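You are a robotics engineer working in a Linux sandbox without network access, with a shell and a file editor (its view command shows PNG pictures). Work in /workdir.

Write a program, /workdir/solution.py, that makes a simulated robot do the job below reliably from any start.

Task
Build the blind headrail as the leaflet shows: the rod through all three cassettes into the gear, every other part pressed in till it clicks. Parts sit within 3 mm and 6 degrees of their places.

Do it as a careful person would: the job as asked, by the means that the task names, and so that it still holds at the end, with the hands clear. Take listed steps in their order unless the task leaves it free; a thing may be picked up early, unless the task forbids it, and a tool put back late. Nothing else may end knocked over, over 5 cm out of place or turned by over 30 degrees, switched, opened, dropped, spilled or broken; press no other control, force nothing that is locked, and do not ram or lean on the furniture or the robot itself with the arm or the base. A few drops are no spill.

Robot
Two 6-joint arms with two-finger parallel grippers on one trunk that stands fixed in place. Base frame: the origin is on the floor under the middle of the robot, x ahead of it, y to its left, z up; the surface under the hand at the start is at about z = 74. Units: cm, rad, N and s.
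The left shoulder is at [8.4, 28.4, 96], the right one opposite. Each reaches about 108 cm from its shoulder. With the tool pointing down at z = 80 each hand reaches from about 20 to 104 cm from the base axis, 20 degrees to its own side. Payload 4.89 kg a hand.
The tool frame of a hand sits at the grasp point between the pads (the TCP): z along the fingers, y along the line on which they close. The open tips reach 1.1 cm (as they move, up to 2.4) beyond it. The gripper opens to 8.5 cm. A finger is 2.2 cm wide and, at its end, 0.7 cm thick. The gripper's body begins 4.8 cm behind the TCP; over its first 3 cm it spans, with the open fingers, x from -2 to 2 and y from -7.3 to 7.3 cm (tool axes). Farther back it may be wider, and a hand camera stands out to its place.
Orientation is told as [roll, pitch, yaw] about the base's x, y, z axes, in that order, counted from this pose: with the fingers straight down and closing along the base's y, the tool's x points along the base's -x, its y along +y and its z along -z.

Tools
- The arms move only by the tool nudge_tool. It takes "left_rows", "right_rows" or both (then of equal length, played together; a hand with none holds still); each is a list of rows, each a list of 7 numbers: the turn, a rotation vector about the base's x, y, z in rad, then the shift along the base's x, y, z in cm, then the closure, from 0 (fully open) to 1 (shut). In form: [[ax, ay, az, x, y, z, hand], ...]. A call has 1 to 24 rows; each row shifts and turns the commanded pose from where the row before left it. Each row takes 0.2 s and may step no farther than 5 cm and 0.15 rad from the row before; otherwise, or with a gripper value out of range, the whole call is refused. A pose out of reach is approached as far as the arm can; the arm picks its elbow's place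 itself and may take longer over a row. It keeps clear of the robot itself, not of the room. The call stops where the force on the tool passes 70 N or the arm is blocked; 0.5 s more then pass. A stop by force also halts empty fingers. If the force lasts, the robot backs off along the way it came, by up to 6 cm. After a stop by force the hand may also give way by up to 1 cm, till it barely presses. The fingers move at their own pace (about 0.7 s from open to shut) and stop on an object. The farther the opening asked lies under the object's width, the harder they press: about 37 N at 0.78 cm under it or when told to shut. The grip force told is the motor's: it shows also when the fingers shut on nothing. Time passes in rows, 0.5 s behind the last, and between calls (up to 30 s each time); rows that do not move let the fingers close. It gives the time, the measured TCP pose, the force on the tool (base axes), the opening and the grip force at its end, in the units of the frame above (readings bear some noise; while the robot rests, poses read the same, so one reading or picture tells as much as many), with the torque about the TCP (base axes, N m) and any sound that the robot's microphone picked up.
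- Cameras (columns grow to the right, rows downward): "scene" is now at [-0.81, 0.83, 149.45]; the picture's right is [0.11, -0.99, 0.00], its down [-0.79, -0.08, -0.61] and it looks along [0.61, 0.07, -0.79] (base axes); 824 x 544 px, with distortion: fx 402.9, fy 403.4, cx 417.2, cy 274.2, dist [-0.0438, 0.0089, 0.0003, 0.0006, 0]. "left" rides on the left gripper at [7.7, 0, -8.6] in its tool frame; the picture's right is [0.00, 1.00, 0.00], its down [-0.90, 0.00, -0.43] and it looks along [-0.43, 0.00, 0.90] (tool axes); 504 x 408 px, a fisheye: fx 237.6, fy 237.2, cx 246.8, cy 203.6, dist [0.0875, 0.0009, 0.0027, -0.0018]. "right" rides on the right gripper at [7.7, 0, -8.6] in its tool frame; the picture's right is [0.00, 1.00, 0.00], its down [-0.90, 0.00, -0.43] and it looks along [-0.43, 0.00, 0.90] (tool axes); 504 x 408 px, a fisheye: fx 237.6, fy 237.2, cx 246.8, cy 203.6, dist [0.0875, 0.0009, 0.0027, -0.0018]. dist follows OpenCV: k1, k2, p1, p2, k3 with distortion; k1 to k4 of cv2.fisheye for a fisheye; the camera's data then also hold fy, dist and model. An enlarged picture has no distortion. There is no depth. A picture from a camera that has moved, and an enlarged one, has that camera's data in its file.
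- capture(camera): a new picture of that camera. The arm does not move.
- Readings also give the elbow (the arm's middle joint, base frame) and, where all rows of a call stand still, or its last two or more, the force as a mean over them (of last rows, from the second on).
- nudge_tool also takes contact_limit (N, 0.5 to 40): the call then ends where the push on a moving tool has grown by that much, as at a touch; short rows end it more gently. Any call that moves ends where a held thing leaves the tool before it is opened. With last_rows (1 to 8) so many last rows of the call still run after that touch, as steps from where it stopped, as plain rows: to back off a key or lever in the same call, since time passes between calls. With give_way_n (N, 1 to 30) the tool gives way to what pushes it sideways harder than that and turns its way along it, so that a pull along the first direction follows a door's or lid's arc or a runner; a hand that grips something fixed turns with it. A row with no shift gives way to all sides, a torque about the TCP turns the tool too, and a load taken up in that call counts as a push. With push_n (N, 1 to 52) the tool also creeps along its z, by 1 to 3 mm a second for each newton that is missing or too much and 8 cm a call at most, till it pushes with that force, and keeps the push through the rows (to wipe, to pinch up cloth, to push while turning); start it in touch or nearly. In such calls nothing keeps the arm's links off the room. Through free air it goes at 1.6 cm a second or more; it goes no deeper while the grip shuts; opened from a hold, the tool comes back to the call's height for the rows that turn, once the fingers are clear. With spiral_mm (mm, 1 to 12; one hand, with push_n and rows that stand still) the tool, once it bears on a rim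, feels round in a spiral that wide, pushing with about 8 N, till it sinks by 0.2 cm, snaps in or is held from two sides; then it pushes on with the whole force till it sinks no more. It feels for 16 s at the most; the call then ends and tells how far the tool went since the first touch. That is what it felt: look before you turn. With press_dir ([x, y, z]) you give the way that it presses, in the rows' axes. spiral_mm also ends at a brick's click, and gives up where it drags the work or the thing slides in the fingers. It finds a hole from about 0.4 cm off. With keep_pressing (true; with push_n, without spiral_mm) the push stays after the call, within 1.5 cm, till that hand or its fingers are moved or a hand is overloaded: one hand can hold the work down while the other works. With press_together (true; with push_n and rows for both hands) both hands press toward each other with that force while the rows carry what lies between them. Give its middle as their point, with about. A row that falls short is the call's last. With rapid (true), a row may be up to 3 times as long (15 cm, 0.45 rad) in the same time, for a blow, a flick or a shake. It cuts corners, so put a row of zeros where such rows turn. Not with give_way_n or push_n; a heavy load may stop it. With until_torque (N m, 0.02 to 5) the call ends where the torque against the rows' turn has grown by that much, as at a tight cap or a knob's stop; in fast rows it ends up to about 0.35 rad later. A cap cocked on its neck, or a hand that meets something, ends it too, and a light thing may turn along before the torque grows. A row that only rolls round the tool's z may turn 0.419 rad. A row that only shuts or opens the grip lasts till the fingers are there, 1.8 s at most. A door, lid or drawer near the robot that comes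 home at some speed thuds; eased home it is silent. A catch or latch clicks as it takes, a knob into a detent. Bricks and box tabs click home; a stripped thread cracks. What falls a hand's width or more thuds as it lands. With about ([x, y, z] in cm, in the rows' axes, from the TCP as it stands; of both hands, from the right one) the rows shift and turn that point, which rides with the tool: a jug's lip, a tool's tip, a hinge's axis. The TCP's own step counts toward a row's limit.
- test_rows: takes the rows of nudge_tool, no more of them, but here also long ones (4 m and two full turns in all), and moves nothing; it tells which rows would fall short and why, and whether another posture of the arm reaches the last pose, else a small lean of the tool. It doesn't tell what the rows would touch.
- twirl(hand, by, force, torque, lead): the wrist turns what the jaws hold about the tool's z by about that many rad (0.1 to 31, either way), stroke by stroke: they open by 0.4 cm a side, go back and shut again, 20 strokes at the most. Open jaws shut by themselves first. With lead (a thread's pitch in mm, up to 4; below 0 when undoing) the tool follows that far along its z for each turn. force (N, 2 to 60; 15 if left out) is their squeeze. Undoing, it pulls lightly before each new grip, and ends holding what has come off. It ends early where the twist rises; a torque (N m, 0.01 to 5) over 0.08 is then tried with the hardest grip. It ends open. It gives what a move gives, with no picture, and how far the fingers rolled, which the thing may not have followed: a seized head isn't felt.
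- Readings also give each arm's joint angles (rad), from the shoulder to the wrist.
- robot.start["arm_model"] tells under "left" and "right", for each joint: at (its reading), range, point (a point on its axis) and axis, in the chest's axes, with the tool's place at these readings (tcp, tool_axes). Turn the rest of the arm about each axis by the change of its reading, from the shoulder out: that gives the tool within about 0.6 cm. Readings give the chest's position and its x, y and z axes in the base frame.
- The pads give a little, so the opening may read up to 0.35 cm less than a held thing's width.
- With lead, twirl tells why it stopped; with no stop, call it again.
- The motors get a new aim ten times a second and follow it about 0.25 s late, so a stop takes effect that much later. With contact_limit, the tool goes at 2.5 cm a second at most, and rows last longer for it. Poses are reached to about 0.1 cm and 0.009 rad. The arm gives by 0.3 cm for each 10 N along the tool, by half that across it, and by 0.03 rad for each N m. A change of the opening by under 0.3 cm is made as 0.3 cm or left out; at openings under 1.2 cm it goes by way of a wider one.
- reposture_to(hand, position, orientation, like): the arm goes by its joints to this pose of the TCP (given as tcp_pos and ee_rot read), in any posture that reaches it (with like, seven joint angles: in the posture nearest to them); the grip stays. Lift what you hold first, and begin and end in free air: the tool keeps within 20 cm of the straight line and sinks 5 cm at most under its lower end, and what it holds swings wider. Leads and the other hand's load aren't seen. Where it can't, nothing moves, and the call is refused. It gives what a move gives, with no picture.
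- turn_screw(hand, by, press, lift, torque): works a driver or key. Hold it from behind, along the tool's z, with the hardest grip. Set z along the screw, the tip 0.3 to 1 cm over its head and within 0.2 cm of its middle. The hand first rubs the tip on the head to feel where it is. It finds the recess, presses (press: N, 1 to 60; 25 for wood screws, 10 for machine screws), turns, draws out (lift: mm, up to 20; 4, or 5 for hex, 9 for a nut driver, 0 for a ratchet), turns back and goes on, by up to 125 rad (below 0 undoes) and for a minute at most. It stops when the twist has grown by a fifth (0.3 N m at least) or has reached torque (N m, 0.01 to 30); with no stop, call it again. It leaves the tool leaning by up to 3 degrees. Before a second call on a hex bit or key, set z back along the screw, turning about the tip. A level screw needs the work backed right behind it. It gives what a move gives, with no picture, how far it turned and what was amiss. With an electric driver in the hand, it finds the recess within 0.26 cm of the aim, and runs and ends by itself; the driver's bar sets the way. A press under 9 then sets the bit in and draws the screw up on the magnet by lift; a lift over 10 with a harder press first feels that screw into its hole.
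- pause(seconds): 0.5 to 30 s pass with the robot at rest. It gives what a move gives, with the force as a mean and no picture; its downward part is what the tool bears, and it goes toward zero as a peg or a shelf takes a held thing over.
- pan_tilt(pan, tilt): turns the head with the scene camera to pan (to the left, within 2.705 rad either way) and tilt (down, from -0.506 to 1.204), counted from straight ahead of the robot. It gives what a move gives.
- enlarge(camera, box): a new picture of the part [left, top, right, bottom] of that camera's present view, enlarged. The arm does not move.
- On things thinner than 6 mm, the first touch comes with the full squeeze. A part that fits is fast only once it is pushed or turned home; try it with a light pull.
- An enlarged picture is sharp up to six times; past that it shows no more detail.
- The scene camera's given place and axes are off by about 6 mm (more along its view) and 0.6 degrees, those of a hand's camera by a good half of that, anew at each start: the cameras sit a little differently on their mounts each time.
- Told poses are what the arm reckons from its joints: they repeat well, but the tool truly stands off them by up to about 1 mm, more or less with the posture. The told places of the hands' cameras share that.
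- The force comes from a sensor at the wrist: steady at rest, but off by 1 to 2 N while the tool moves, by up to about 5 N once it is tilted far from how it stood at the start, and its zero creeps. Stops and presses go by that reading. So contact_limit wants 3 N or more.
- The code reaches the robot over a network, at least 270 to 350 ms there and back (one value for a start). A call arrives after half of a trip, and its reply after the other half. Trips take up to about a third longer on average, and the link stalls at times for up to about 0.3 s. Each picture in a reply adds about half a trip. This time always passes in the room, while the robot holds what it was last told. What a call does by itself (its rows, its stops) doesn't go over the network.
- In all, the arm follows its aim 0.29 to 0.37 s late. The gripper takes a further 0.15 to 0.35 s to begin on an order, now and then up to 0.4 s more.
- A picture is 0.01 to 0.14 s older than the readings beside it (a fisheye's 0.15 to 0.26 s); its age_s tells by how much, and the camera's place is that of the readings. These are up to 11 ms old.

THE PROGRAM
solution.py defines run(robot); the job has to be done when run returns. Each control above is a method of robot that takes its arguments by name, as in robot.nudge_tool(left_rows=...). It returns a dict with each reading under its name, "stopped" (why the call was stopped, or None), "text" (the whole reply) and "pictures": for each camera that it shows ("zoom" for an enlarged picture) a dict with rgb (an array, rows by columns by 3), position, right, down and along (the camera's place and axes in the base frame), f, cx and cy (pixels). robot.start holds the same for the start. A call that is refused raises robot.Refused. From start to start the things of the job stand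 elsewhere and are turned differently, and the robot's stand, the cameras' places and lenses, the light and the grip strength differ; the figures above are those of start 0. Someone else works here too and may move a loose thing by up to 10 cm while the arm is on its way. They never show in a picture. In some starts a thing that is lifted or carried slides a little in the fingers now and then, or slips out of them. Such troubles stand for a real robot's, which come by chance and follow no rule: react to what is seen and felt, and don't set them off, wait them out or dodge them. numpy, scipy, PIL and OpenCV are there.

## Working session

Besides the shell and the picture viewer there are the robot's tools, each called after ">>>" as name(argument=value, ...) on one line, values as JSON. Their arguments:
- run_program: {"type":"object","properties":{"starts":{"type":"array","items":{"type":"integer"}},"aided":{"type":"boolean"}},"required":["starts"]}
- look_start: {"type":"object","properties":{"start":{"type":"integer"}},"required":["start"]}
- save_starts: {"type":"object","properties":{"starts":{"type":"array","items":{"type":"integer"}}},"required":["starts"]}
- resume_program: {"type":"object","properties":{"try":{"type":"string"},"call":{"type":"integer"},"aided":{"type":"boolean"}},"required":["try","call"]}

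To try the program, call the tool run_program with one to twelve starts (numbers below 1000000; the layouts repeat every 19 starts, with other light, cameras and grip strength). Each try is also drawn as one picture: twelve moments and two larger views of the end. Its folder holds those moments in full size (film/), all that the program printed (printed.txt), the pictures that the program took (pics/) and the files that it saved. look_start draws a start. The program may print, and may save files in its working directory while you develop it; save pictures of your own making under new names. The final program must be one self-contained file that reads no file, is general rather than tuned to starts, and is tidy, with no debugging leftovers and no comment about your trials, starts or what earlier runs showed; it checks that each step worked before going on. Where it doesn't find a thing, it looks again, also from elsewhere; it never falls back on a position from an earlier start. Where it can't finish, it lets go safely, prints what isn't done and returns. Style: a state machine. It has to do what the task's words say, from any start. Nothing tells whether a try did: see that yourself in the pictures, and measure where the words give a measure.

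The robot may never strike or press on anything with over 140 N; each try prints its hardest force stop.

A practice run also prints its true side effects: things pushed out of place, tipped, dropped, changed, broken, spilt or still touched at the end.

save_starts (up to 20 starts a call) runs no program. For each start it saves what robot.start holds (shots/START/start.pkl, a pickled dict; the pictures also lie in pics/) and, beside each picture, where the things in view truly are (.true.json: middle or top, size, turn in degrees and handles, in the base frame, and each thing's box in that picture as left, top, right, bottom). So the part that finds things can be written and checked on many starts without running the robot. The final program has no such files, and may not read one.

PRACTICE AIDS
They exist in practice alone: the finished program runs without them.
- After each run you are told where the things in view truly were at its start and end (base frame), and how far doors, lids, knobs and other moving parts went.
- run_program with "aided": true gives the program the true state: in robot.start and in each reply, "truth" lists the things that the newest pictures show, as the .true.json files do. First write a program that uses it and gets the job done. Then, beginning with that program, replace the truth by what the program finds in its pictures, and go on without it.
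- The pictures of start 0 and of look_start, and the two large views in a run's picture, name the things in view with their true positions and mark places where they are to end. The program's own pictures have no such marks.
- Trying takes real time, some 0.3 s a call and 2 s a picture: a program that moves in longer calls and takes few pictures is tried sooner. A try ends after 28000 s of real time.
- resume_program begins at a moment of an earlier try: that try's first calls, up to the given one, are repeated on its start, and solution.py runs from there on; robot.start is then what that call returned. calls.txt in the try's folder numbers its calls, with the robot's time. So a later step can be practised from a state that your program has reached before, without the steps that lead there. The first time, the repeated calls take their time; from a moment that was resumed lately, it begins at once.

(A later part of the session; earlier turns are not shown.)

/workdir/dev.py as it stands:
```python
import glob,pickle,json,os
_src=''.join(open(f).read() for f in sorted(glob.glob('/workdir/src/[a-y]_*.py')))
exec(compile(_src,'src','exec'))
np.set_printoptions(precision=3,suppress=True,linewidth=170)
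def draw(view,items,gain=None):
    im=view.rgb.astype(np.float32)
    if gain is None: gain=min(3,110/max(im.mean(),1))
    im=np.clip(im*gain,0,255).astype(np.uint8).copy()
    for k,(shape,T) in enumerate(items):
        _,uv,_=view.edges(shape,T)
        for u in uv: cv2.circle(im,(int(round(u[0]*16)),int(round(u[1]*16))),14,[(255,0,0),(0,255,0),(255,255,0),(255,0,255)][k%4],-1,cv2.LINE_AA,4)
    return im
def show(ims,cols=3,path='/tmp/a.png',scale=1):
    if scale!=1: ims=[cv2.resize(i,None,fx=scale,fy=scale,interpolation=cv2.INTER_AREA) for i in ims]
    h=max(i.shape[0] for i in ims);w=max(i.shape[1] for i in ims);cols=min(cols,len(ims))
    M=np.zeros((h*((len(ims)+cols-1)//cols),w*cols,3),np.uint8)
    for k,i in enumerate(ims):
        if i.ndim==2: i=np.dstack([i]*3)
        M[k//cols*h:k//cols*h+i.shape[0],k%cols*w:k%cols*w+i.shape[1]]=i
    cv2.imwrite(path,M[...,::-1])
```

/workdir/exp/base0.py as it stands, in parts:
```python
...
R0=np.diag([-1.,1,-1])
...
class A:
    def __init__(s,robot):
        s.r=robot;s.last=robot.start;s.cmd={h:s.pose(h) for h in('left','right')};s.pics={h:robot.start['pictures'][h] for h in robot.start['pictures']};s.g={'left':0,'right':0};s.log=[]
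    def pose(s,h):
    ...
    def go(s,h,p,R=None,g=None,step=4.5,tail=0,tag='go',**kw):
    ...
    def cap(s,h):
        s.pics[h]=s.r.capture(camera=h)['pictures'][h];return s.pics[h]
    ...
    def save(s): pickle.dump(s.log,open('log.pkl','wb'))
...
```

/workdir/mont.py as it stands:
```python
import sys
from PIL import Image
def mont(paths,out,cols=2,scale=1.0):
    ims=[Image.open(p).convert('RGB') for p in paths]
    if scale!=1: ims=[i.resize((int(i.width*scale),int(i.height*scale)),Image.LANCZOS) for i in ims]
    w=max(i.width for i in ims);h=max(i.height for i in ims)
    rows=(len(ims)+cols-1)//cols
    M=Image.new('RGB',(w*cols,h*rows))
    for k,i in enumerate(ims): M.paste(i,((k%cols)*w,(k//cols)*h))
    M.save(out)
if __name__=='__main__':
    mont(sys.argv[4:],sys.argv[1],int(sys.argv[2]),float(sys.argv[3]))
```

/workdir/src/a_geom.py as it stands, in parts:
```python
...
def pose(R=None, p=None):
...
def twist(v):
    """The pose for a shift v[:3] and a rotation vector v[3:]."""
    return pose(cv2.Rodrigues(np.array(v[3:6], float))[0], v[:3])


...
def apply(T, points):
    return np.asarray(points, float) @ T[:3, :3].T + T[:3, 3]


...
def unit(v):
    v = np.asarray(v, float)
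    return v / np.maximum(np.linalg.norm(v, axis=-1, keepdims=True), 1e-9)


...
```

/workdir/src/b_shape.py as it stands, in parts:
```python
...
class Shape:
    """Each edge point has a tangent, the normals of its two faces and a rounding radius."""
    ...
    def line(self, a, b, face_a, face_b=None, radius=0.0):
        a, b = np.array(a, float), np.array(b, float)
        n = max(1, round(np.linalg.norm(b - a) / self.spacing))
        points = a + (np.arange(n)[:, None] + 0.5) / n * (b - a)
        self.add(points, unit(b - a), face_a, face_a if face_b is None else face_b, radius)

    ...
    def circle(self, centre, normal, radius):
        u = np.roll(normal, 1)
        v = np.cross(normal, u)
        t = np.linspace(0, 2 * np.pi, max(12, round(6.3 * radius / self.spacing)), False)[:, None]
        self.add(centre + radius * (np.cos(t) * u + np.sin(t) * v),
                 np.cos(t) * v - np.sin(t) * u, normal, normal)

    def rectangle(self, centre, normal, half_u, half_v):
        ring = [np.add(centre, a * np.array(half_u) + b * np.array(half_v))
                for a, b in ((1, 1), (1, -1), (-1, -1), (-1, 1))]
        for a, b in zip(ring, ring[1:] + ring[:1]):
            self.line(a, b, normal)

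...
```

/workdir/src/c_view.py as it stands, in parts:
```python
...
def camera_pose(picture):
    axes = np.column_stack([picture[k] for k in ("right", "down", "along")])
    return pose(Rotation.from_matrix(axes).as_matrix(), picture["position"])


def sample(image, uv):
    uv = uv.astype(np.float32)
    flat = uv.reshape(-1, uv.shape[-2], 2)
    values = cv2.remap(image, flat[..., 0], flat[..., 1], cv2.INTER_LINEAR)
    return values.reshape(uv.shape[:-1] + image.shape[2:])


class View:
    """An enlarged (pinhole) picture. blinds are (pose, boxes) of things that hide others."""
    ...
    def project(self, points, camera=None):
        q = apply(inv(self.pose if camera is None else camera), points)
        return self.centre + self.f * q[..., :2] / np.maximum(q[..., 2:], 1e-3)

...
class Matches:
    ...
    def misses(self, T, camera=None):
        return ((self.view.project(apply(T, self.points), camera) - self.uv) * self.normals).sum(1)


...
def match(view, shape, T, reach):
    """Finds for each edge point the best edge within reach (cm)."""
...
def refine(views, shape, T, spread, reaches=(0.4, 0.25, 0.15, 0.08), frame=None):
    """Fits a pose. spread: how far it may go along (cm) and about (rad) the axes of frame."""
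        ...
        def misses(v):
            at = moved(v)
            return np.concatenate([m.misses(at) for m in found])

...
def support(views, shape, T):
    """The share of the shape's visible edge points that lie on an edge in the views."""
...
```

View /tmp/a.png

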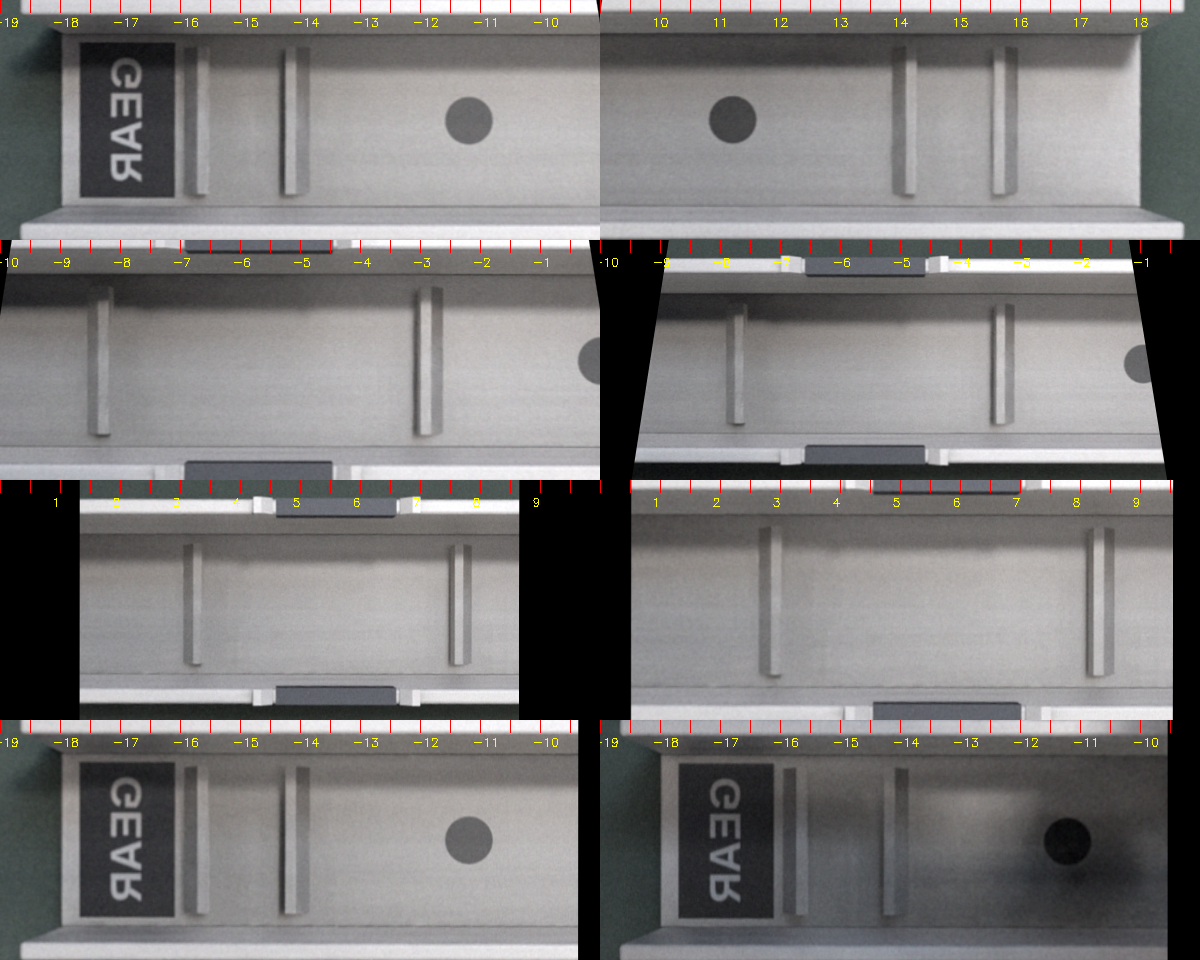

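```bash
cd /workdir
cat > /tmp/g.py <<'E'
exec(open('/workdir/dev.py').read())
x,Tc=pickle.load(open('/tmp/cal.pkl','rb'))
C=twist(x[6:12])
L=pickle.load(open('runs/006_start1/log.pkl','rb'))
V=[View(e['pic'],C) for e in L if e['tag']=='gear']
def gear(q):
    s=Shape(.15)
    s.box((-.05,-1.4,-2.3),(1.75,1.4,2.3))
    s.box((-1.65,-1.7,-2.2),(-.25,1.7,2.2),.3)
    s.circle((-1.75,0,-.6),-X,1.1)
    s.rectangle((1.75,0,-.6),X,.52*Y,.52*Z)
    return s
s=gear(0)
R=rot(Z,94)@rot(X,-90)
print(R)
T=pose(R,[50.3,41.7,76.6])
b=Shape(.15);b.box((-.05,-1.4,-2.3),(1.75,1.4,2.3));b.boxes.append(s.boxes[1])
T=refine(V,b,T,[.3,.3,.3,.05,.05,.1],reaches=(.3,.2,.1,.08,.05))
print(T,support(V,s,T))
def rect(v,T,o,u,w,k=70,h=2.8):
    a,b=np.meshgrid(np.arange(-h,h,1/k),np.arange(-h,h,1/k))
    im=sample(v.rgb,v.project(apply(T,o+a[...,None]*u+b[...,None]*w))).astype(np.float32)
    im=np.clip(im*2.2,0,255).astype(np.uint8)
    for t in np.arange(-2.5,2.6,.5):
        c=int(round((t+h)*k));cv2.line(im,(c,0),(c,600),(255,0,0) if t else (0,255,0));cv2.line(im,(0,c),(600,c),(255,0,0) if t else (0,255,0))
    return im
show([draw(v,[(s,T)]) for v in V]+[rect(V[0],T,-1.4*Y,X,Z),rect(V[1],T,-1.75*X,Z,Y),rect(V[2],T,1.75*X,Z,Y),rect(V[4],T,2.3*Z,X,Y)],3)
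E
python3 /tmp/g.py
```

```text
[[-0.07  -0.    -0.998]
 [ 0.998 -0.    -0.07 ]
 [ 0.    -1.     0.   ]]
[[-0.059 -0.006 -0.998 50.296]
 [ 0.996 -0.065 -0.059 41.653]
 [-0.065 -0.998  0.01  76.547]
 [ 0.     0.     0.     1.   ]] 0.5427000048136537
```

View /tmp/a.png

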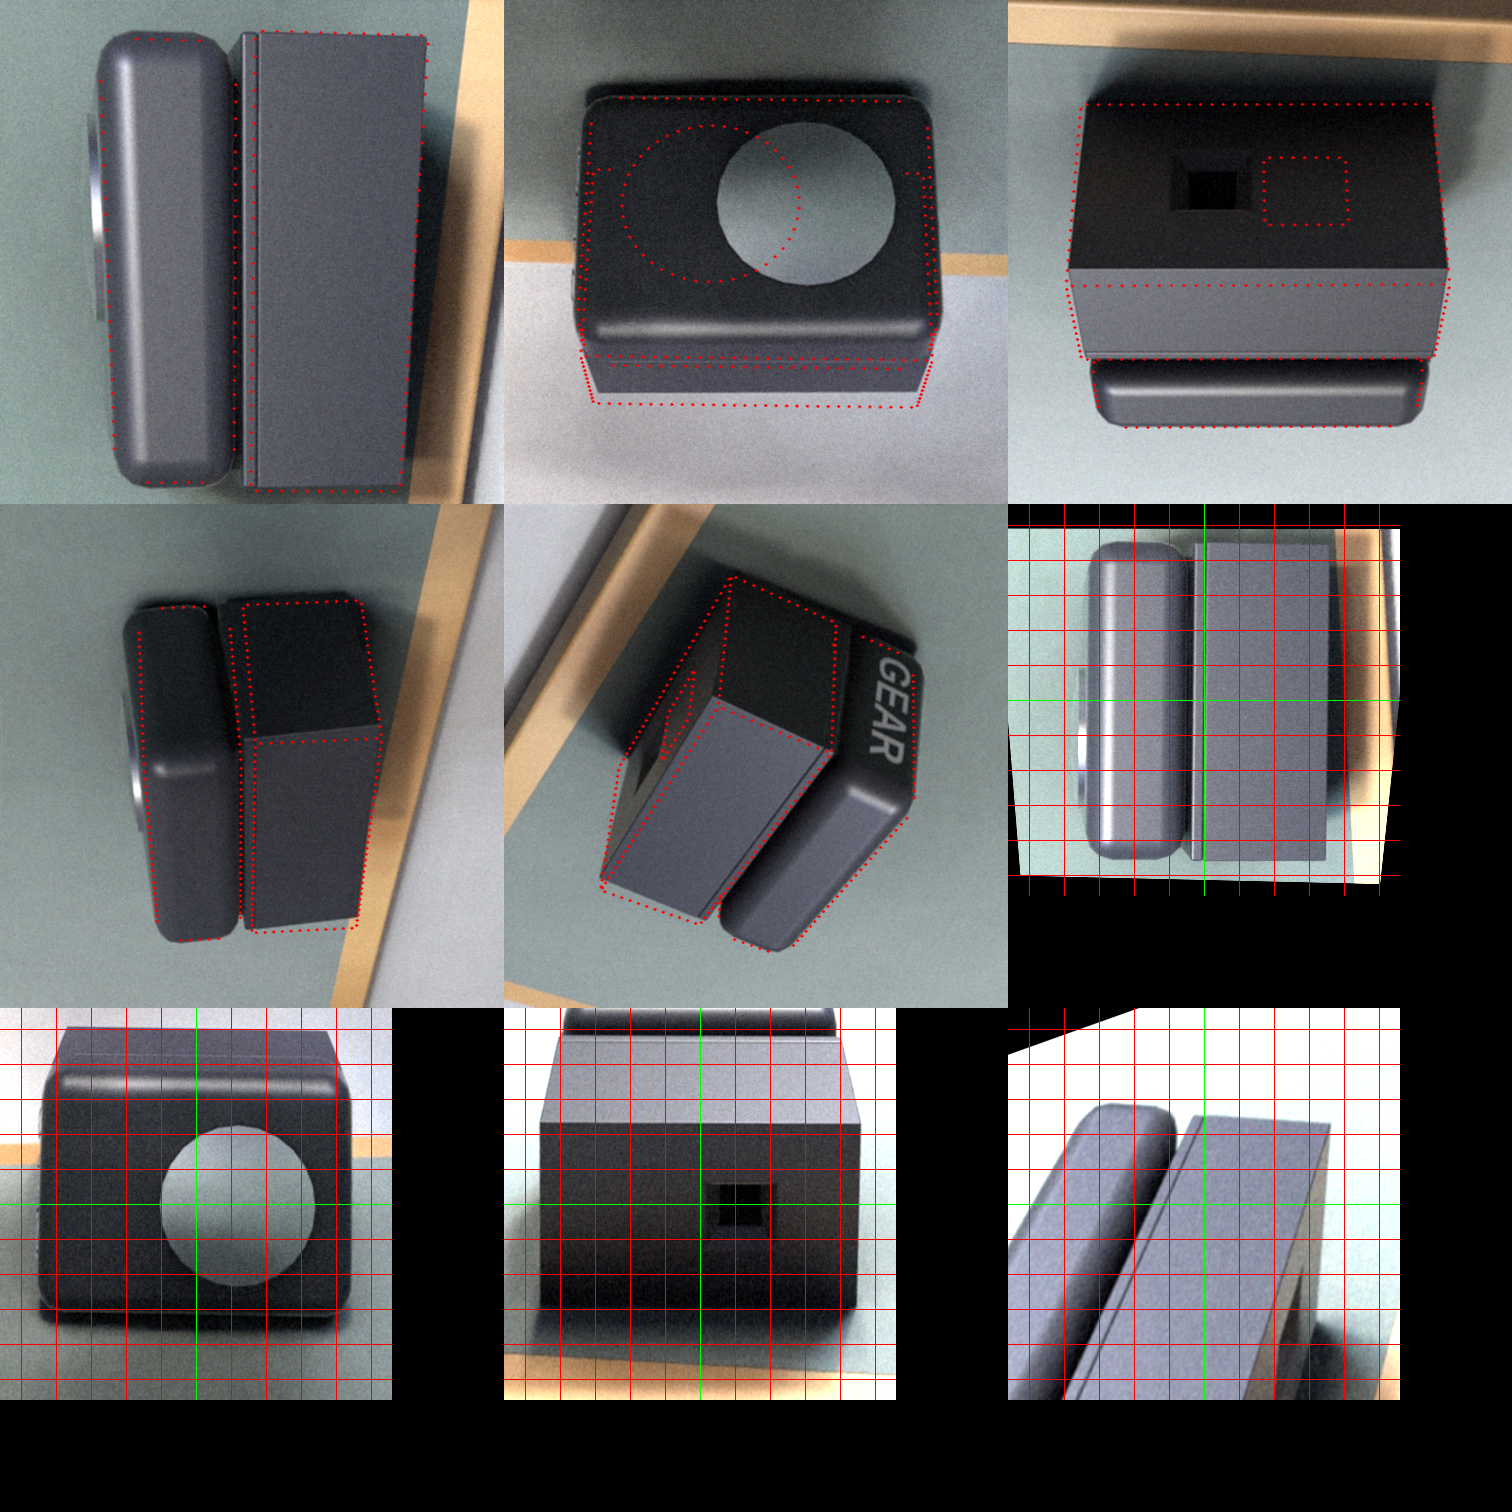

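```bash
cd /workdir; cat >> dev.py <<'E'
def fitdims(V,build,q,T,sig,n=4,reach=(.2,.15,.1,.06)):
    """joint fit of dims and pose; shape must keep its sample count"""
    q0=np.array(q,float);q=q0.copy()
    for it in range(n):
        s=build(q);T=refine(V,s,T,[.3,.3,.3,.1,.1,.1],reaches=(reach[it],)*2)
        ms=[match(v,s,T,reach[it]) for v in V];ms=[m for m in ms if m]
        base=s.samples[:,:3]
        idx=[]
        for m in ms:
            i=np.array([np.argmin(np.abs(np.linalg.norm(base-p,axis=1)-s.samples[:,12])) for p in m.points]);idx.append((i,m.points-base[i]))
        def res(x):
            S=build(x[6:],s).samples[:,:3];r=[]
            for m,(i,o) in zip(ms,idx):
                m.points=S[i]+o;r.append(m.misses(T@twist(x[:6]))*np.sqrt(m.weights))
            return np.concatenate(r+[(x[6:]-q0)/sig])
        r=least_squares(res,np.r_[np.zeros(6),q],loss='cauchy',x_scale=.05);q=r.x[6:];T=T@twist(r.x[:6])
        print(q,np.median(np.abs(r.fun)))
    return q,T
class FixShape(Shape):
    def line(self,a,b,fa,fb=None,radius=0.):
        a,b=np.array(a,float),np.array(b,float);n=14
        self.add(a+(np.arange(n)[:,None]+.5)/n*(b-a),unit(b-a),fa,fa if fb is None else fb,radius)
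    def circle(self,c,n,r):
        sp=self.spacing;self.spacing=6.3*r/30;Shape.circle(self,c,n,r);self.spacing=sp
E
cat > /tmp/g.py <<'E'
exec(open('/workdir/dev.py').read())
x,Tc=pickle.load(open('/tmp/cal.pkl','rb'))
C=twist(x[6:12])
L=pickle.load(open('runs/006_start1/log.pkl','rb'))
V=[View(e['pic'],C) for e in L if e['tag']=='gear']
def gear(q,_=None):
    s=FixShape(.15)
    s.box((q[0],-q[1],-q[2]),(1.75,q[1],q[2]))
    s.box((q[3],-q[5],q[6]),(q[4],q[5],q[7]),.3)
    s.circle((q[8],0,q[9]),-X,q[10])
    s.rectangle((1.75,0,q[11]),X,q[12]*Y,q[12]*Z)
    return s
q=[-.2,1.4,2.27,-1.65,-.25,1.7,-2.27,2.27,-1.75,-.58,1.1,-.58,.5]
T=pose(rot(Z,93.4)@rot(Y,9)@rot(X,90),[50.3,41.7,76.55])
q,T=fitdims(V,gear,q,T,.1)
print(T,support(V,gear(q),T));ims=[draw(v,[(gear(q),T)]) for v in V]
L=pickle.load(open('runs/007_start1/log.pkl','rb'))
V=[View(e['pic'],C) for e in L if e['tag']=='clip']
def clip(q,_=None):
    s=FixShape(.15)
    s.box((-q[0],-q[1],q[2]),(q[0],q[1],.8))
    s.box((-q[0],-q[1],q[4]),(q[0],-q[3],q[2]),edges=False);s.box((-q[0],q[3],q[4]),(q[0],q[1],q[2]),edges=False)
    for e in(-1,1):
        s.circle((0,e*q[5],.8),Z,q[6])
        for f in(-1,1):
            s.line((e*q[0],f*q[1],q[4]),(e*q[0],f*q[1],.6),e*X,f*Y);s.line((e*q[0],f*q[3],-.4),(e*q[0],f*q[3],.6),e*X,-f*Y)
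    return s
q,T=fitdims(V,clip,[1,2,.6,1.75,-.8,.8,.25],pose(rot(Z,14),[42.6,23.3,75.7]),.1);print(T)
ims+=[draw(v,[(clip(q),T)]) for v in V]
V=[View(e['pic'],np.eye(4)) for e in L if e['tag']=='cas']
def cas(q,_=None):
    s=FixShape(.15)
    s.box(-q[:3],q[:3]);s.rectangle((0,0,q[2]),Z,q[3]*X,q[4]*Y)
    for e in(-1,1): s.rectangle((e*q[0],0,q[5]),e*X,q[6]*Y,q[6]*Z)
    return s
q,T=fitdims(V,cas,[2.6,1.4,2.1,1.8,1.,-.4,.5],pose(rot(Z,68)@rot(X,90),[56.8,-27.4,76.3]),.1,reach=(.4,.3,.15,.1));print(T)
ims+=[draw(v,[(cas(q),T)]) for v in V]
show(ims,4,scale=.75)
E
python3 /tmp/g.py
```

```text
[-0.235  1.397  2.297 -1.699 -0.252  1.673 -2.274  2.259 -1.788 -0.612  1.101 -0.58   0.506] 0.8892868946426389
[-0.236  1.396  2.297 -1.703 -0.256  1.671 -2.273  2.258 -1.794 -0.613  1.1   -0.58   0.507] 0.8775251062727727
[-0.236  1.395  2.294 -1.702 -0.254  1.672 -2.271  2.259 -1.794 -0.611  1.1   -0.581  0.507] 0.8202641162354889
[-0.232  1.391  2.293 -1.7   -0.253  1.673 -2.267  2.261 -1.797 -0.607  1.101 -0.583  0.507] 0.6150854127549659
[[-0.067 -0.012  0.998 50.307]
 [ 0.989  0.132  0.068 41.622]
 [-0.132  0.991  0.003 76.458]
 [ 0.     0.     0.     1.   ]] 0.855290555469584
[ 0.956  1.93   0.621  1.743 -0.795  0.799  0.232] 0.5212366855492659
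[ 0.956  1.928  0.621  1.744 -0.8    0.799  0.232] 0.5215359474721799
[ 0.956  1.928  0.621  1.744 -0.8    0.799  0.232] 0.5424078072351379
[ 0.956  1.931  0.621  1.744 -0.8    0.799  0.232] 0.47556951712579276
[[ 0.969 -0.243  0.047 42.5  ]
 [ 0.243  0.97   0.011 23.25 ]
 [-0.049  0.001  0.999 75.632]
 [ 0.     0.     0.     1.   ]]
[ 2.561  1.389  2.073  1.809  0.898 -0.403  0.424] 1.7808018406667319
[ 2.558  1.382  2.064  1.814  1.031 -0.408  0.403] 0.9533448004922938
[ 2.558  1.381  2.065  1.816  1.031 -0.4    0.408] 0.8395918942539037
[ 2.558  1.381  2.065  1.817  1.03  -0.4    0.408] 0.790662303470883
[[  0.352   0.003   0.936  56.788]
 [  0.936  -0.001  -0.352 -27.401]
 [ -0.      1.     -0.004  76.579]
 [  0.      0.      0.      1.   ]]
```

View /tmp/a.png

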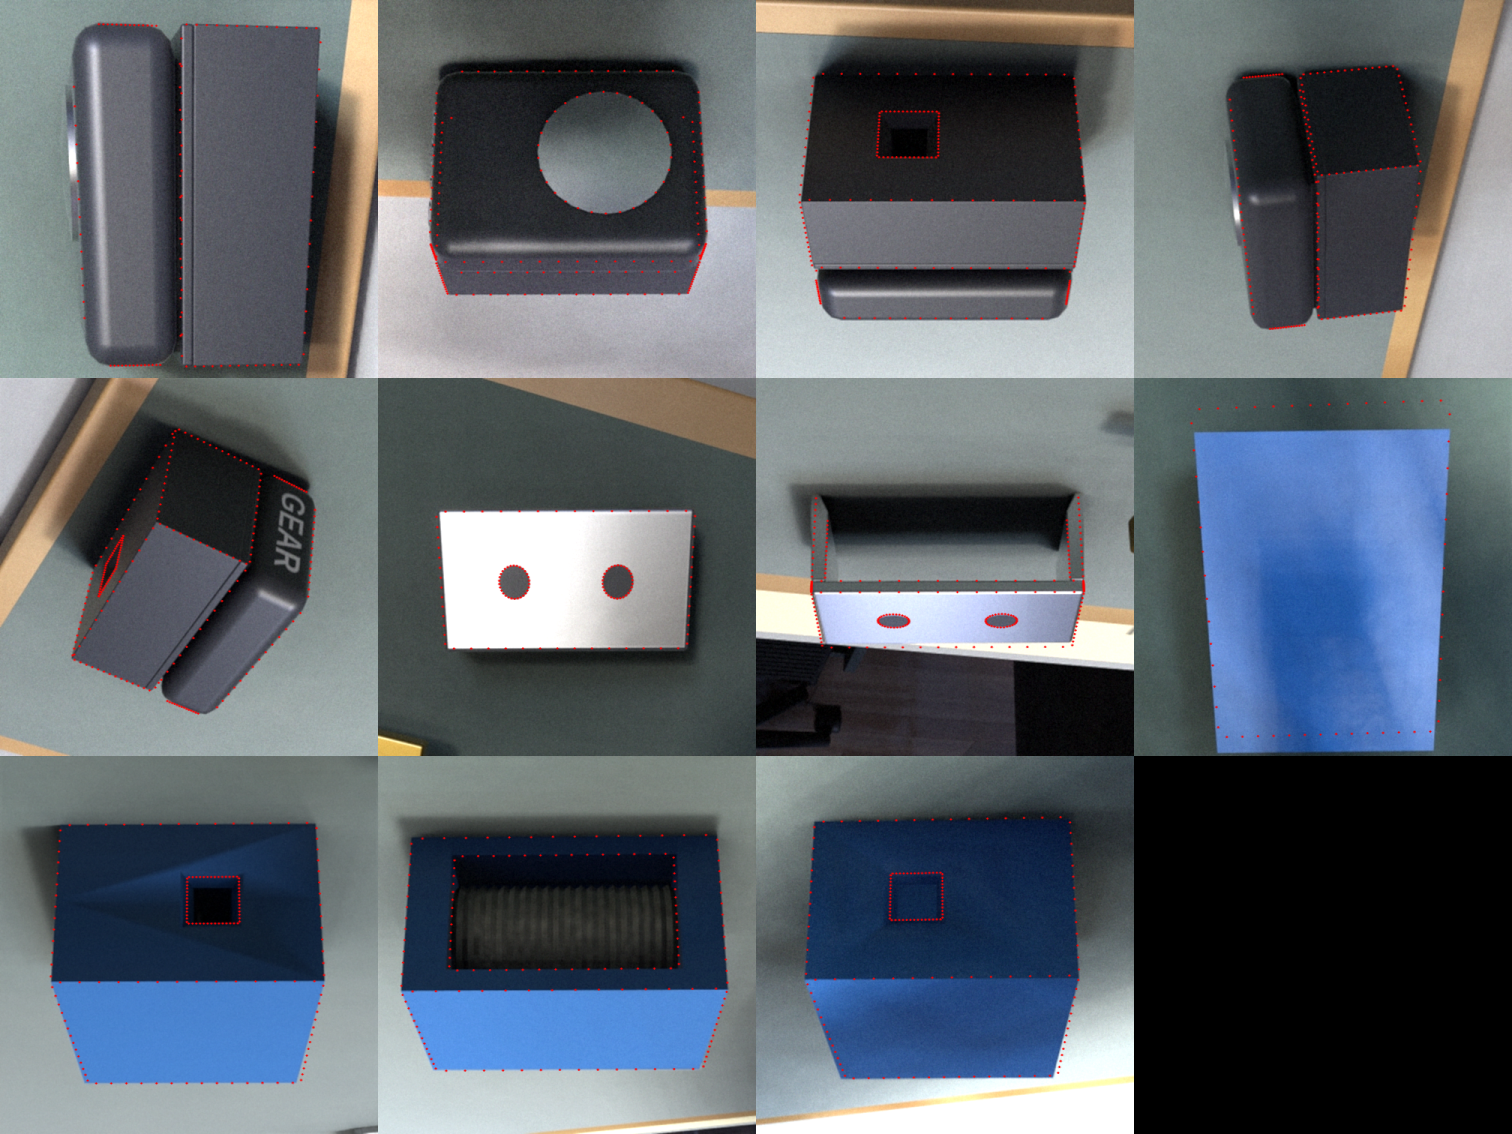

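```bash
cd /workdir
cat > /tmp/g.py <<'E'
exec(open('/workdir/dev.py').read())
ims=[]
for s in (3,5,13,17):
    d=pickle.load(open(f'shots/{s}/start.pkl','rb'));p=d['pictures']['scene'];C=camera_pose(p)
    ys,xs=np.meshgrid(np.arange(130,-130,-1/3),np.arange(150,10,-1/3))
    q=apply(inv(C),np.dstack([xs,ys,np.full_like(xs,74)])).reshape(-1,3)
    uv=cv2.projectPoints(q,np.zeros(3),np.zeros(3),np.array([[p['f'],0,p['cx']],[0,p['fy'],p['cy']],[0,0,1]]),p['dist'])[0].reshape(xs.shape+(2,))
    im=np.clip(sample(p['rgb'],uv)*1.5,0,255).astype(np.uint8)
    for y in range(-120,121,20): u=(130-y)*3;cv2.line(im,(u,0),(u,420),(255,0,0));cv2.putText(im,str(y),(u+2,12),0,.4,(255,255,0))
    for x in range(20,141,20): u=(150-x)*3;cv2.line(im,(0,u),(780,u),(255,0,0));cv2.putText(im,str(x),(2,u-2),0,.4,(255,255,0))
    ims.append(im)
show(ims,2)
for s in range(19):
    d=pickle.load(open(f'shots/{s}/start.pkl','rb'))
    lf=[t for c in('scene','left','right') for t in json.load(open(f'shots/{s}/pics/000_{c}.true.json'))['things'] if 'leaflet' in t['name']]
    b=[t for t in json.load(open(f'shots/{s}/pics/000_scene.true.json'))['things'] if 'board' in t['name']][0]
    print(s,b['centre'],(lf[0]['centre'],lf[0]['yaw']) if lf else None,d['left_tcp_pos'],d['right_tcp_pos'],d['left_ee_rot'],d['head pan, tilt'],d['pictures']['scene']['f'])
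E
python3 /tmp/g.py
```

```text
0 [55.3, 2.0, 75.0] None [70.1, 39.77, 103.4] [53.41, -17.0, 106.74] [0.0, 0.0, 0.0] [0.106, 0.913] 402.9
1 [55.3, 2.0, 75.0] None [54.27, 13.77, 101.98] [60.01, -25.83, 104.28] [0.0, 0.0, -0.002] [0.019, 0.885] 449.1
2 [60.3, 7.0, 75.0] None [56.62, 19.0, 109.9] [51.93, -21.17, 105.88] [0.0, 0.0, 0.0] [0.12, 0.89] 389.7
3 [60.3, 12.0, 75.0] None [49.35, 34.73, 103.35] [58.22, -14.77, 105.46] [0.0, 0.0, 0.0] [0.309, 0.895] 334.8
4 [55.3, 7.0, 75.0] ([93.1, 3.7, 87.3], -77.0) [62.73, 43.51, 99.18] [61.31, -9.98, 103.97] [0.0, 0.0, 0.0] [0.218, 0.904] 351.9
5 [60.3, -8.0, 75.0] None [54.16, 14.39, 107.94] [62.36, -36.55, 101.11] [0.0, 0.0, 0.0] [-0.222, 0.873] 427.2
6 [60.3, -8.0, 75.0] None [51.88, 21.43, 103.57] [60.83, -34.77, 104.12] [0.0, 0.0, 0.002] [-0.065, 0.934] 411.3
7 [60.3, -3.0, 75.0] ([98.8, -2.7, 87.3], -103.0) [69.36, 26.21, 100.77] [62.41, -24.12, 99.46] [0.0, 0.0, 0.0] [-0.021, 0.908] 447.4
8 [55.3, 7.0, 75.0] None [55.86, 30.49, 104.46] [55.8, -21.67, 102.27] [0.0, 0.0, 0.0] [0.122, 0.883] 420.0
9 [55.3, -3.0, 75.0] ([90.0, -6.7, 87.3], -103.0) [67.93, 23.22, 102.44] [56.39, -36.99, 100.07] [-0.002, -0.002, 0.002] [-0.04, 0.935] 419.8
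10 [60.3, -3.0, 75.0] ([94.5, 1.1, 87.3], -76.0) [61.97, 18.02, 101.15] [67.77, -37.35, 104.55] [0.0, 0.0, 0.0] [-0.08, 0.876] 383.8
11 [50.3, 7.0, 75.0] ([84.9, 0.2, 87.3], -77.0) [58.11, 38.01, 102.78] [52.25, -20.34, 102.28] [0.0, 0.0, 0.0] [0.171, 0.976] 374.4
12 [65.3, 7.0, 75.0] None [49.3, 26.69, 110.0] [63.01, -19.58, 100.2] [0.0, 0.0, 0.0] [0.075, 0.869] 329.8
13 [45.3, -3.0, 75.0] ([83.5, -0.7, 87.3], -97.0) [55.99, 2.43, 108.39] [49.04, -34.92, 105.85] [0.0, 0.0, 0.0] [-0.337, 1.042] 358.2
14 [60.3, -3.0, 75.0] ([95.4, 0.6, 87.3], -79.0) [59.55, 18.27, 100.4] [59.87, -35.55, 108.33] [0.0, 0.0, 0.0] [-0.044, 0.925] 408.3
15 [50.3, 7.0, 75.0] None [47.13, 30.38, 109.88] [58.16, -20.39, 106.72] [0.0, 0.0, 0.0] [0.023, 0.96] 399.8
16 [55.3, -3.0, 75.0] None [61.34, 25.85, 100.78] [62.4, -28.49, 102.93] [-0.002, -0.002, 0.0] [-0.084, 0.901] 404.5
17 [65.3, -8.0, 75.0] None [53.69, 16.19, 103.71] [57.89, -28.74, 105.65] [0.0, -0.002, 0.0] [-0.119, 0.843] 403.7
18 [60.3, -3.0, 75.0] None [67.65, 33.14, 107.3] [59.85, -23.95, 110.0] [0.0, 0.0, 0.0] [0.026, 0.911] 373.2
```

View /tmp/a.png

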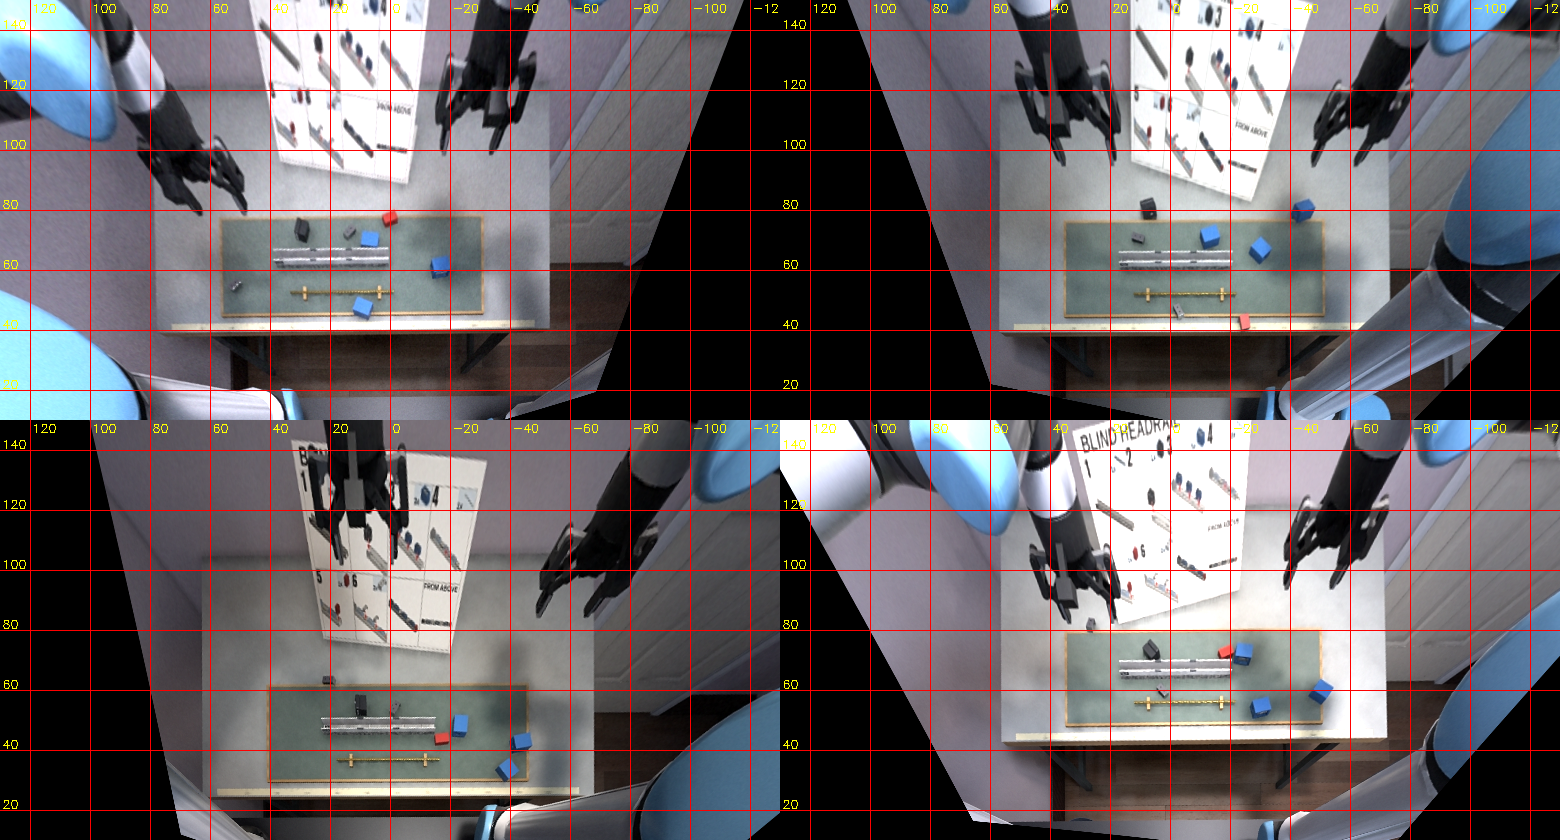

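```bash
cd /workdir
cat exp/base0.py > solution.py; cat >> solution.py <<'E'
def run(robot):
    a=A(robot)
    T=robot.start['truth']
    b=np.array([t for t in T if 'board' in t['name']][0]['centre'])
    a.go('right',[42,-47,104],R0)
    a.go('left',[42,47,104],R0)
    r=robot.pan_tilt(pan=0.0,tilt=0.88);print(r['text'],list(r['pictures']))
    pic=a.cap('scene')
    r=robot.enlarge(camera='scene',box=[40,0,784,500]);a.log.append(dict(tag='wide',pic=r['pictures']['zoom'],truth=r['truth']))
    for x0,x1 in((-21,9),(3,38)):
        for y0,y1 in((-58,-15),(-21,21),(15,58)):
            uv=np.array([project(pic,[b[0]+x,b[1]+y,z]) for x in(x0,x1) for y in(y0,y1) for z in(74,78)])
            lo=np.clip(uv.min(0),0,[824,544]);hi=np.clip(uv.max(0),0,[824,544])
            r=robot.enlarge(camera='scene',box=[int(lo[0]),int(lo[1]),int(hi[0]),int(hi[1])]);a.log.append(dict(tag='tile',pic=r['pictures']['zoom'],truth=r['truth']))
    a.log[0]['start']=T
    a.save()
    r=robot.test_rows(left_rows=[[0,-.6,0,3,-6,-21,0],[0,0,0,50,0,0,0],[0,0,0,50,0,0,0],[0,0,0,-100,0,20,0],[0,0,3,0,0,0,0],[0,0,1,0,0,0,0],[0,0,0,0,-88,0,0]]);print(r)
E
```

```text
(no output)
```

>>> run_program(starts=[17], aided=true)

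```text
start 17: the program ran to its end; ended at 11 s after 12 calls; force stops 0; side effects: none; picture: runs/008_start17/film.png
truly, at the start (base frame, cm): drive rod middle [55.8, -5.0, 76.3], turned -90.0 degrees; winder gear middle [72.1, 5.7, 76.5], turned 130.0 degrees; cord cassette middle [71.3, -24.2, 76.3], turned -99.0 degrees; cord cassette middle [58.6, -49.4, 76.3], turned 55.0 degrees; cord cassette middle [53.6, -29.6, 76.3], turned -77.0 degrees; end plug middle [72.1, -18.6, 75.8], turned -71.0 degrees; mounting clip middle [82.7, 26.0, 75.2], turned -102.0 degrees; mounting clip middle [60.0, 2.3, 75.7], turned -49.0 degrees; headrail channel middle [66.3, -2.0, 76.6], turned -90.0 degrees; headrail work board middle [65.3, -8.0, 75.0], turned -90.0 degrees
truly, at the end (base frame, cm): drive rod middle [55.8, -5.0, 76.3], turned -90.0 degrees; winder gear middle [72.1, 5.7, 76.5], turned 130.0 degrees; cord cassette middle [71.3, -24.2, 76.3], turned -99.0 degrees; cord cassette middle [58.6, -49.4, 76.3], turned 55.0 degrees; cord cassette middle [53.6, -29.6, 76.3], turned -77.0 degrees; end plug middle [72.1, -18.6, 75.8], turned -71.0 degrees; mounting clip middle [82.7, 26.0, 75.2], turned -102.0 degrees; mounting clip middle [60.0, 2.3, 75.7], turned -49.0 degrees
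p [ 42.04  46.92 104.03] dp [ 0.04 -0.08  0.03] dr [-0.002 -0.004 -0.   ] F [-0.2, -0.4, 0.4] T [0.09, -0.03, 0.0] w 8.52 0.0 None []
time: 6.2
left_tcp_pos: [42.01, 46.96, 104.01]
left_ee_rot: [0.002, -0.002, 0.0]
left_wrist_force: [0.0, -0.7, 0.2]
left_ft_torque: [0.12, -0.01, 0.0]
left_grip_width: 8.52
left_grasp_force: 0.1
left_joint angles: [-0.515, -0.353, 0.0, 2.121, 1.77, 1.571, -0.515]
left_elbow: [-6.4, 34.2, 135.91]
right_tcp_pos: [41.97, -46.95, 103.97]
right_ee_rot: [0.0, 0.0, 0.0]
right_wrist_force: [0.4, 0.1, 0.3]
right_ft_torque: [-0.01, 0.07, 0.01]
right_grip_width: 8.52
right_grasp_force: 0.1
right_joint angles: [-0.515, -0.353, 0.0, 2.121, 1.768, 1.571, -0.515]
right_elbow: [-6.39, -34.19, 135.92]
chest position: [0.01, -0.01, 96.0]
chest axes: [[1.0, 0.0, 0.0], [0.0, 1.0, 0.0], [0.0, 0.0, 1.0]]
head pan, tilt: [0.0, 0.88] []
{'stopped': None, 'text': "left hand would fall short: row 1, 3, 4, 6, 7 (row 1: the arm would meet the robot's body; short by 2.8 cm and 0.07 rad; no clear posture reaches the last pose from here; it does with the tool turned by [-0.279, -0.332, 0.297] rad about the base axes)", 'left hand would fall short': "row 1, 3, 4, 6, 7 (row 1: the arm would meet the robot's body; short by 2.8 cm and 0.07 rad; no clear posture reaches the last pose from here; it does with the tool turned by [-0.279, -0.332, 0.297] rad about the base axes)", 'truth': [{'name': 'drive rod', 'centre': [55.8, -5.0, 76.3], 'size': [33.2, 0.5, 0.5], 'yaw': -90.0, 'tilt': 0, 'foot_top_z': [76.1, 76.6]}, {'name': 'winder gear', 'centre': [72.1, 5.7, 76.5], 'size': [3.5, 3.4, 4.6], 'yaw': 130.0, 'tilt': 90, 'foot_top_z': [74.6, 78.5]}, {'name': 'cord cassette', 'centre': [71.3, -24.2, 76.3], 'size': [5.2, 2.8, 4.2], 'yaw': -99.0, 'tilt': 90, 'foot_top_z': [74.9, 77.7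]}, {'name': 'cord cassette', 'centre': [58.6, -49.4, 76.3], 'size': [5.2, 2.8, 4.2], 'yaw': 55.0, 'tilt': 90, 'foot_top_z': [74.9, 77.7]}, {'name': 'cord cassette', 'centre': [53.6, -29.6, 76.3], 'size': [5.2, 2.8, 4.2], 'yaw': -77.0, 'tilt': 90, 'foot_top_z': [74.9, 77.7]}, {'name': 'end plug', 'centre': [72.1, -18.6, 75.8], 'size': [1.8, 2.8, 4.4], 'yaw': -71.0, 'tilt': 90, 'foot_top_z': [74.9, 76.7]}, {'name': 'mounting clip', 'centre': [82.7, 26.0, 75.2], 'size': [2.0, 4.0, 1.6], 'yaw': -102.0, 'tilt': 13, 'foot_top_z': [74.0, 76.5]}, {'name': 'mounting clip', 'centre': [60.0, 2.3, 75.7], 'size': [2.0, 4.0, 1.6], 'yaw': -49.0, 'tilt': 0, 'foot_top_z': [74.9, 76.5]}], 'pictures': {}}
```

```bash
cd /workdir; d=$(ls -d runs/*|tail -1); python3 mont.py /tmp/a.png 3 .7 $(ls $d/pics/*_zoom.png)
```

```text
(no output)
```

View /tmp/a.png

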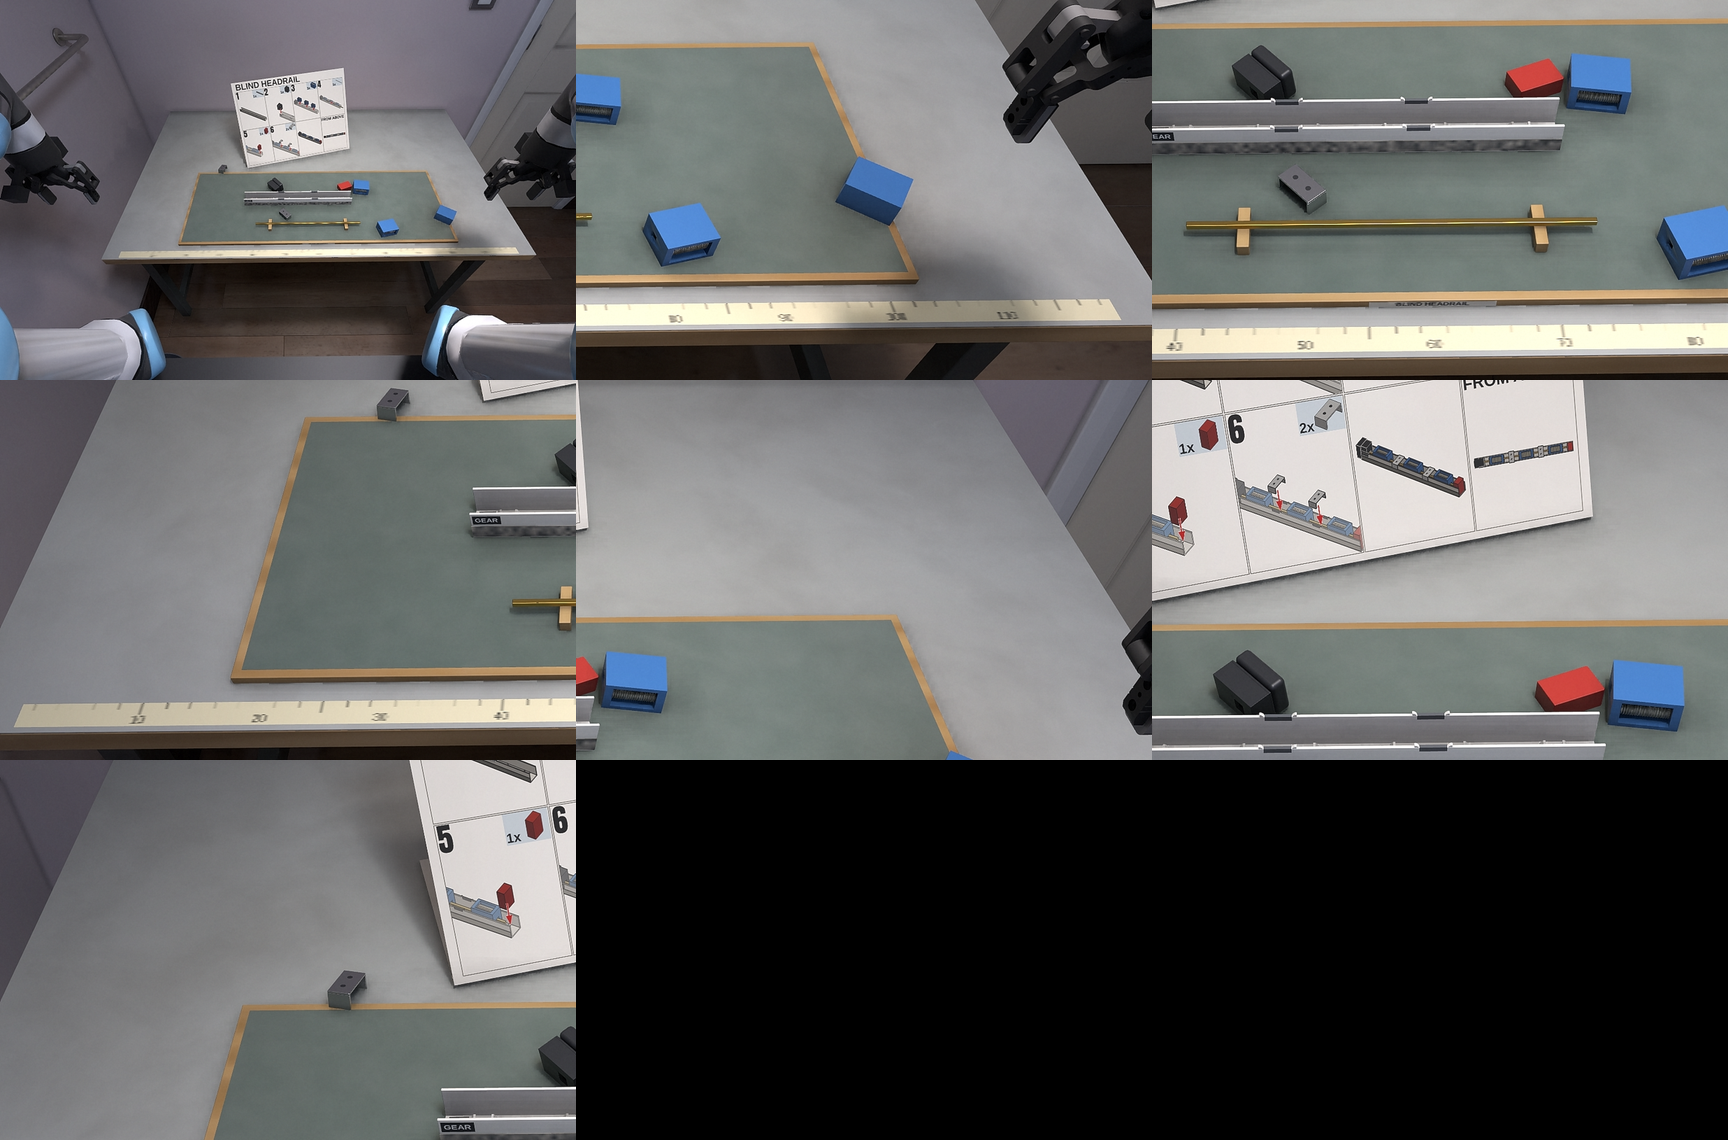

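```bash
cd /workdir; sed -i "s/^np.set_printoptions.*/&\n_L=open('out.txt','w')\ndef print(*a): _L.write(' '.join(map(str,a))+'\\\\n');_L.flush()/" exp/base0.py; python3 - <<'E'
s=open('solution.py').read()
s=open('exp/base0.py').read()+s[s.index('def run(robot)'):s.index('    r=robot.test_rows')]
open('solution.py','w').write(s)
E
head -8 solution.py
```

```text
import numpy as np, json, cv2, pickle
from scipy.spatial.transform import Rotation as Rot
np.set_printoptions(precision=3,suppress=True,linewidth=160)
_L=open('out.txt','w')
def print(*a): _L.write(' '.join(map(str,a))+'\n');_L.flush()
R0=np.diag([-1.,1,-1])
def rz(a): return Rot.from_euler('z',a,degrees=True).as_matrix()
def ry(a): return Rot.from_euler('y',a,degrees=True).as_matrix()
```

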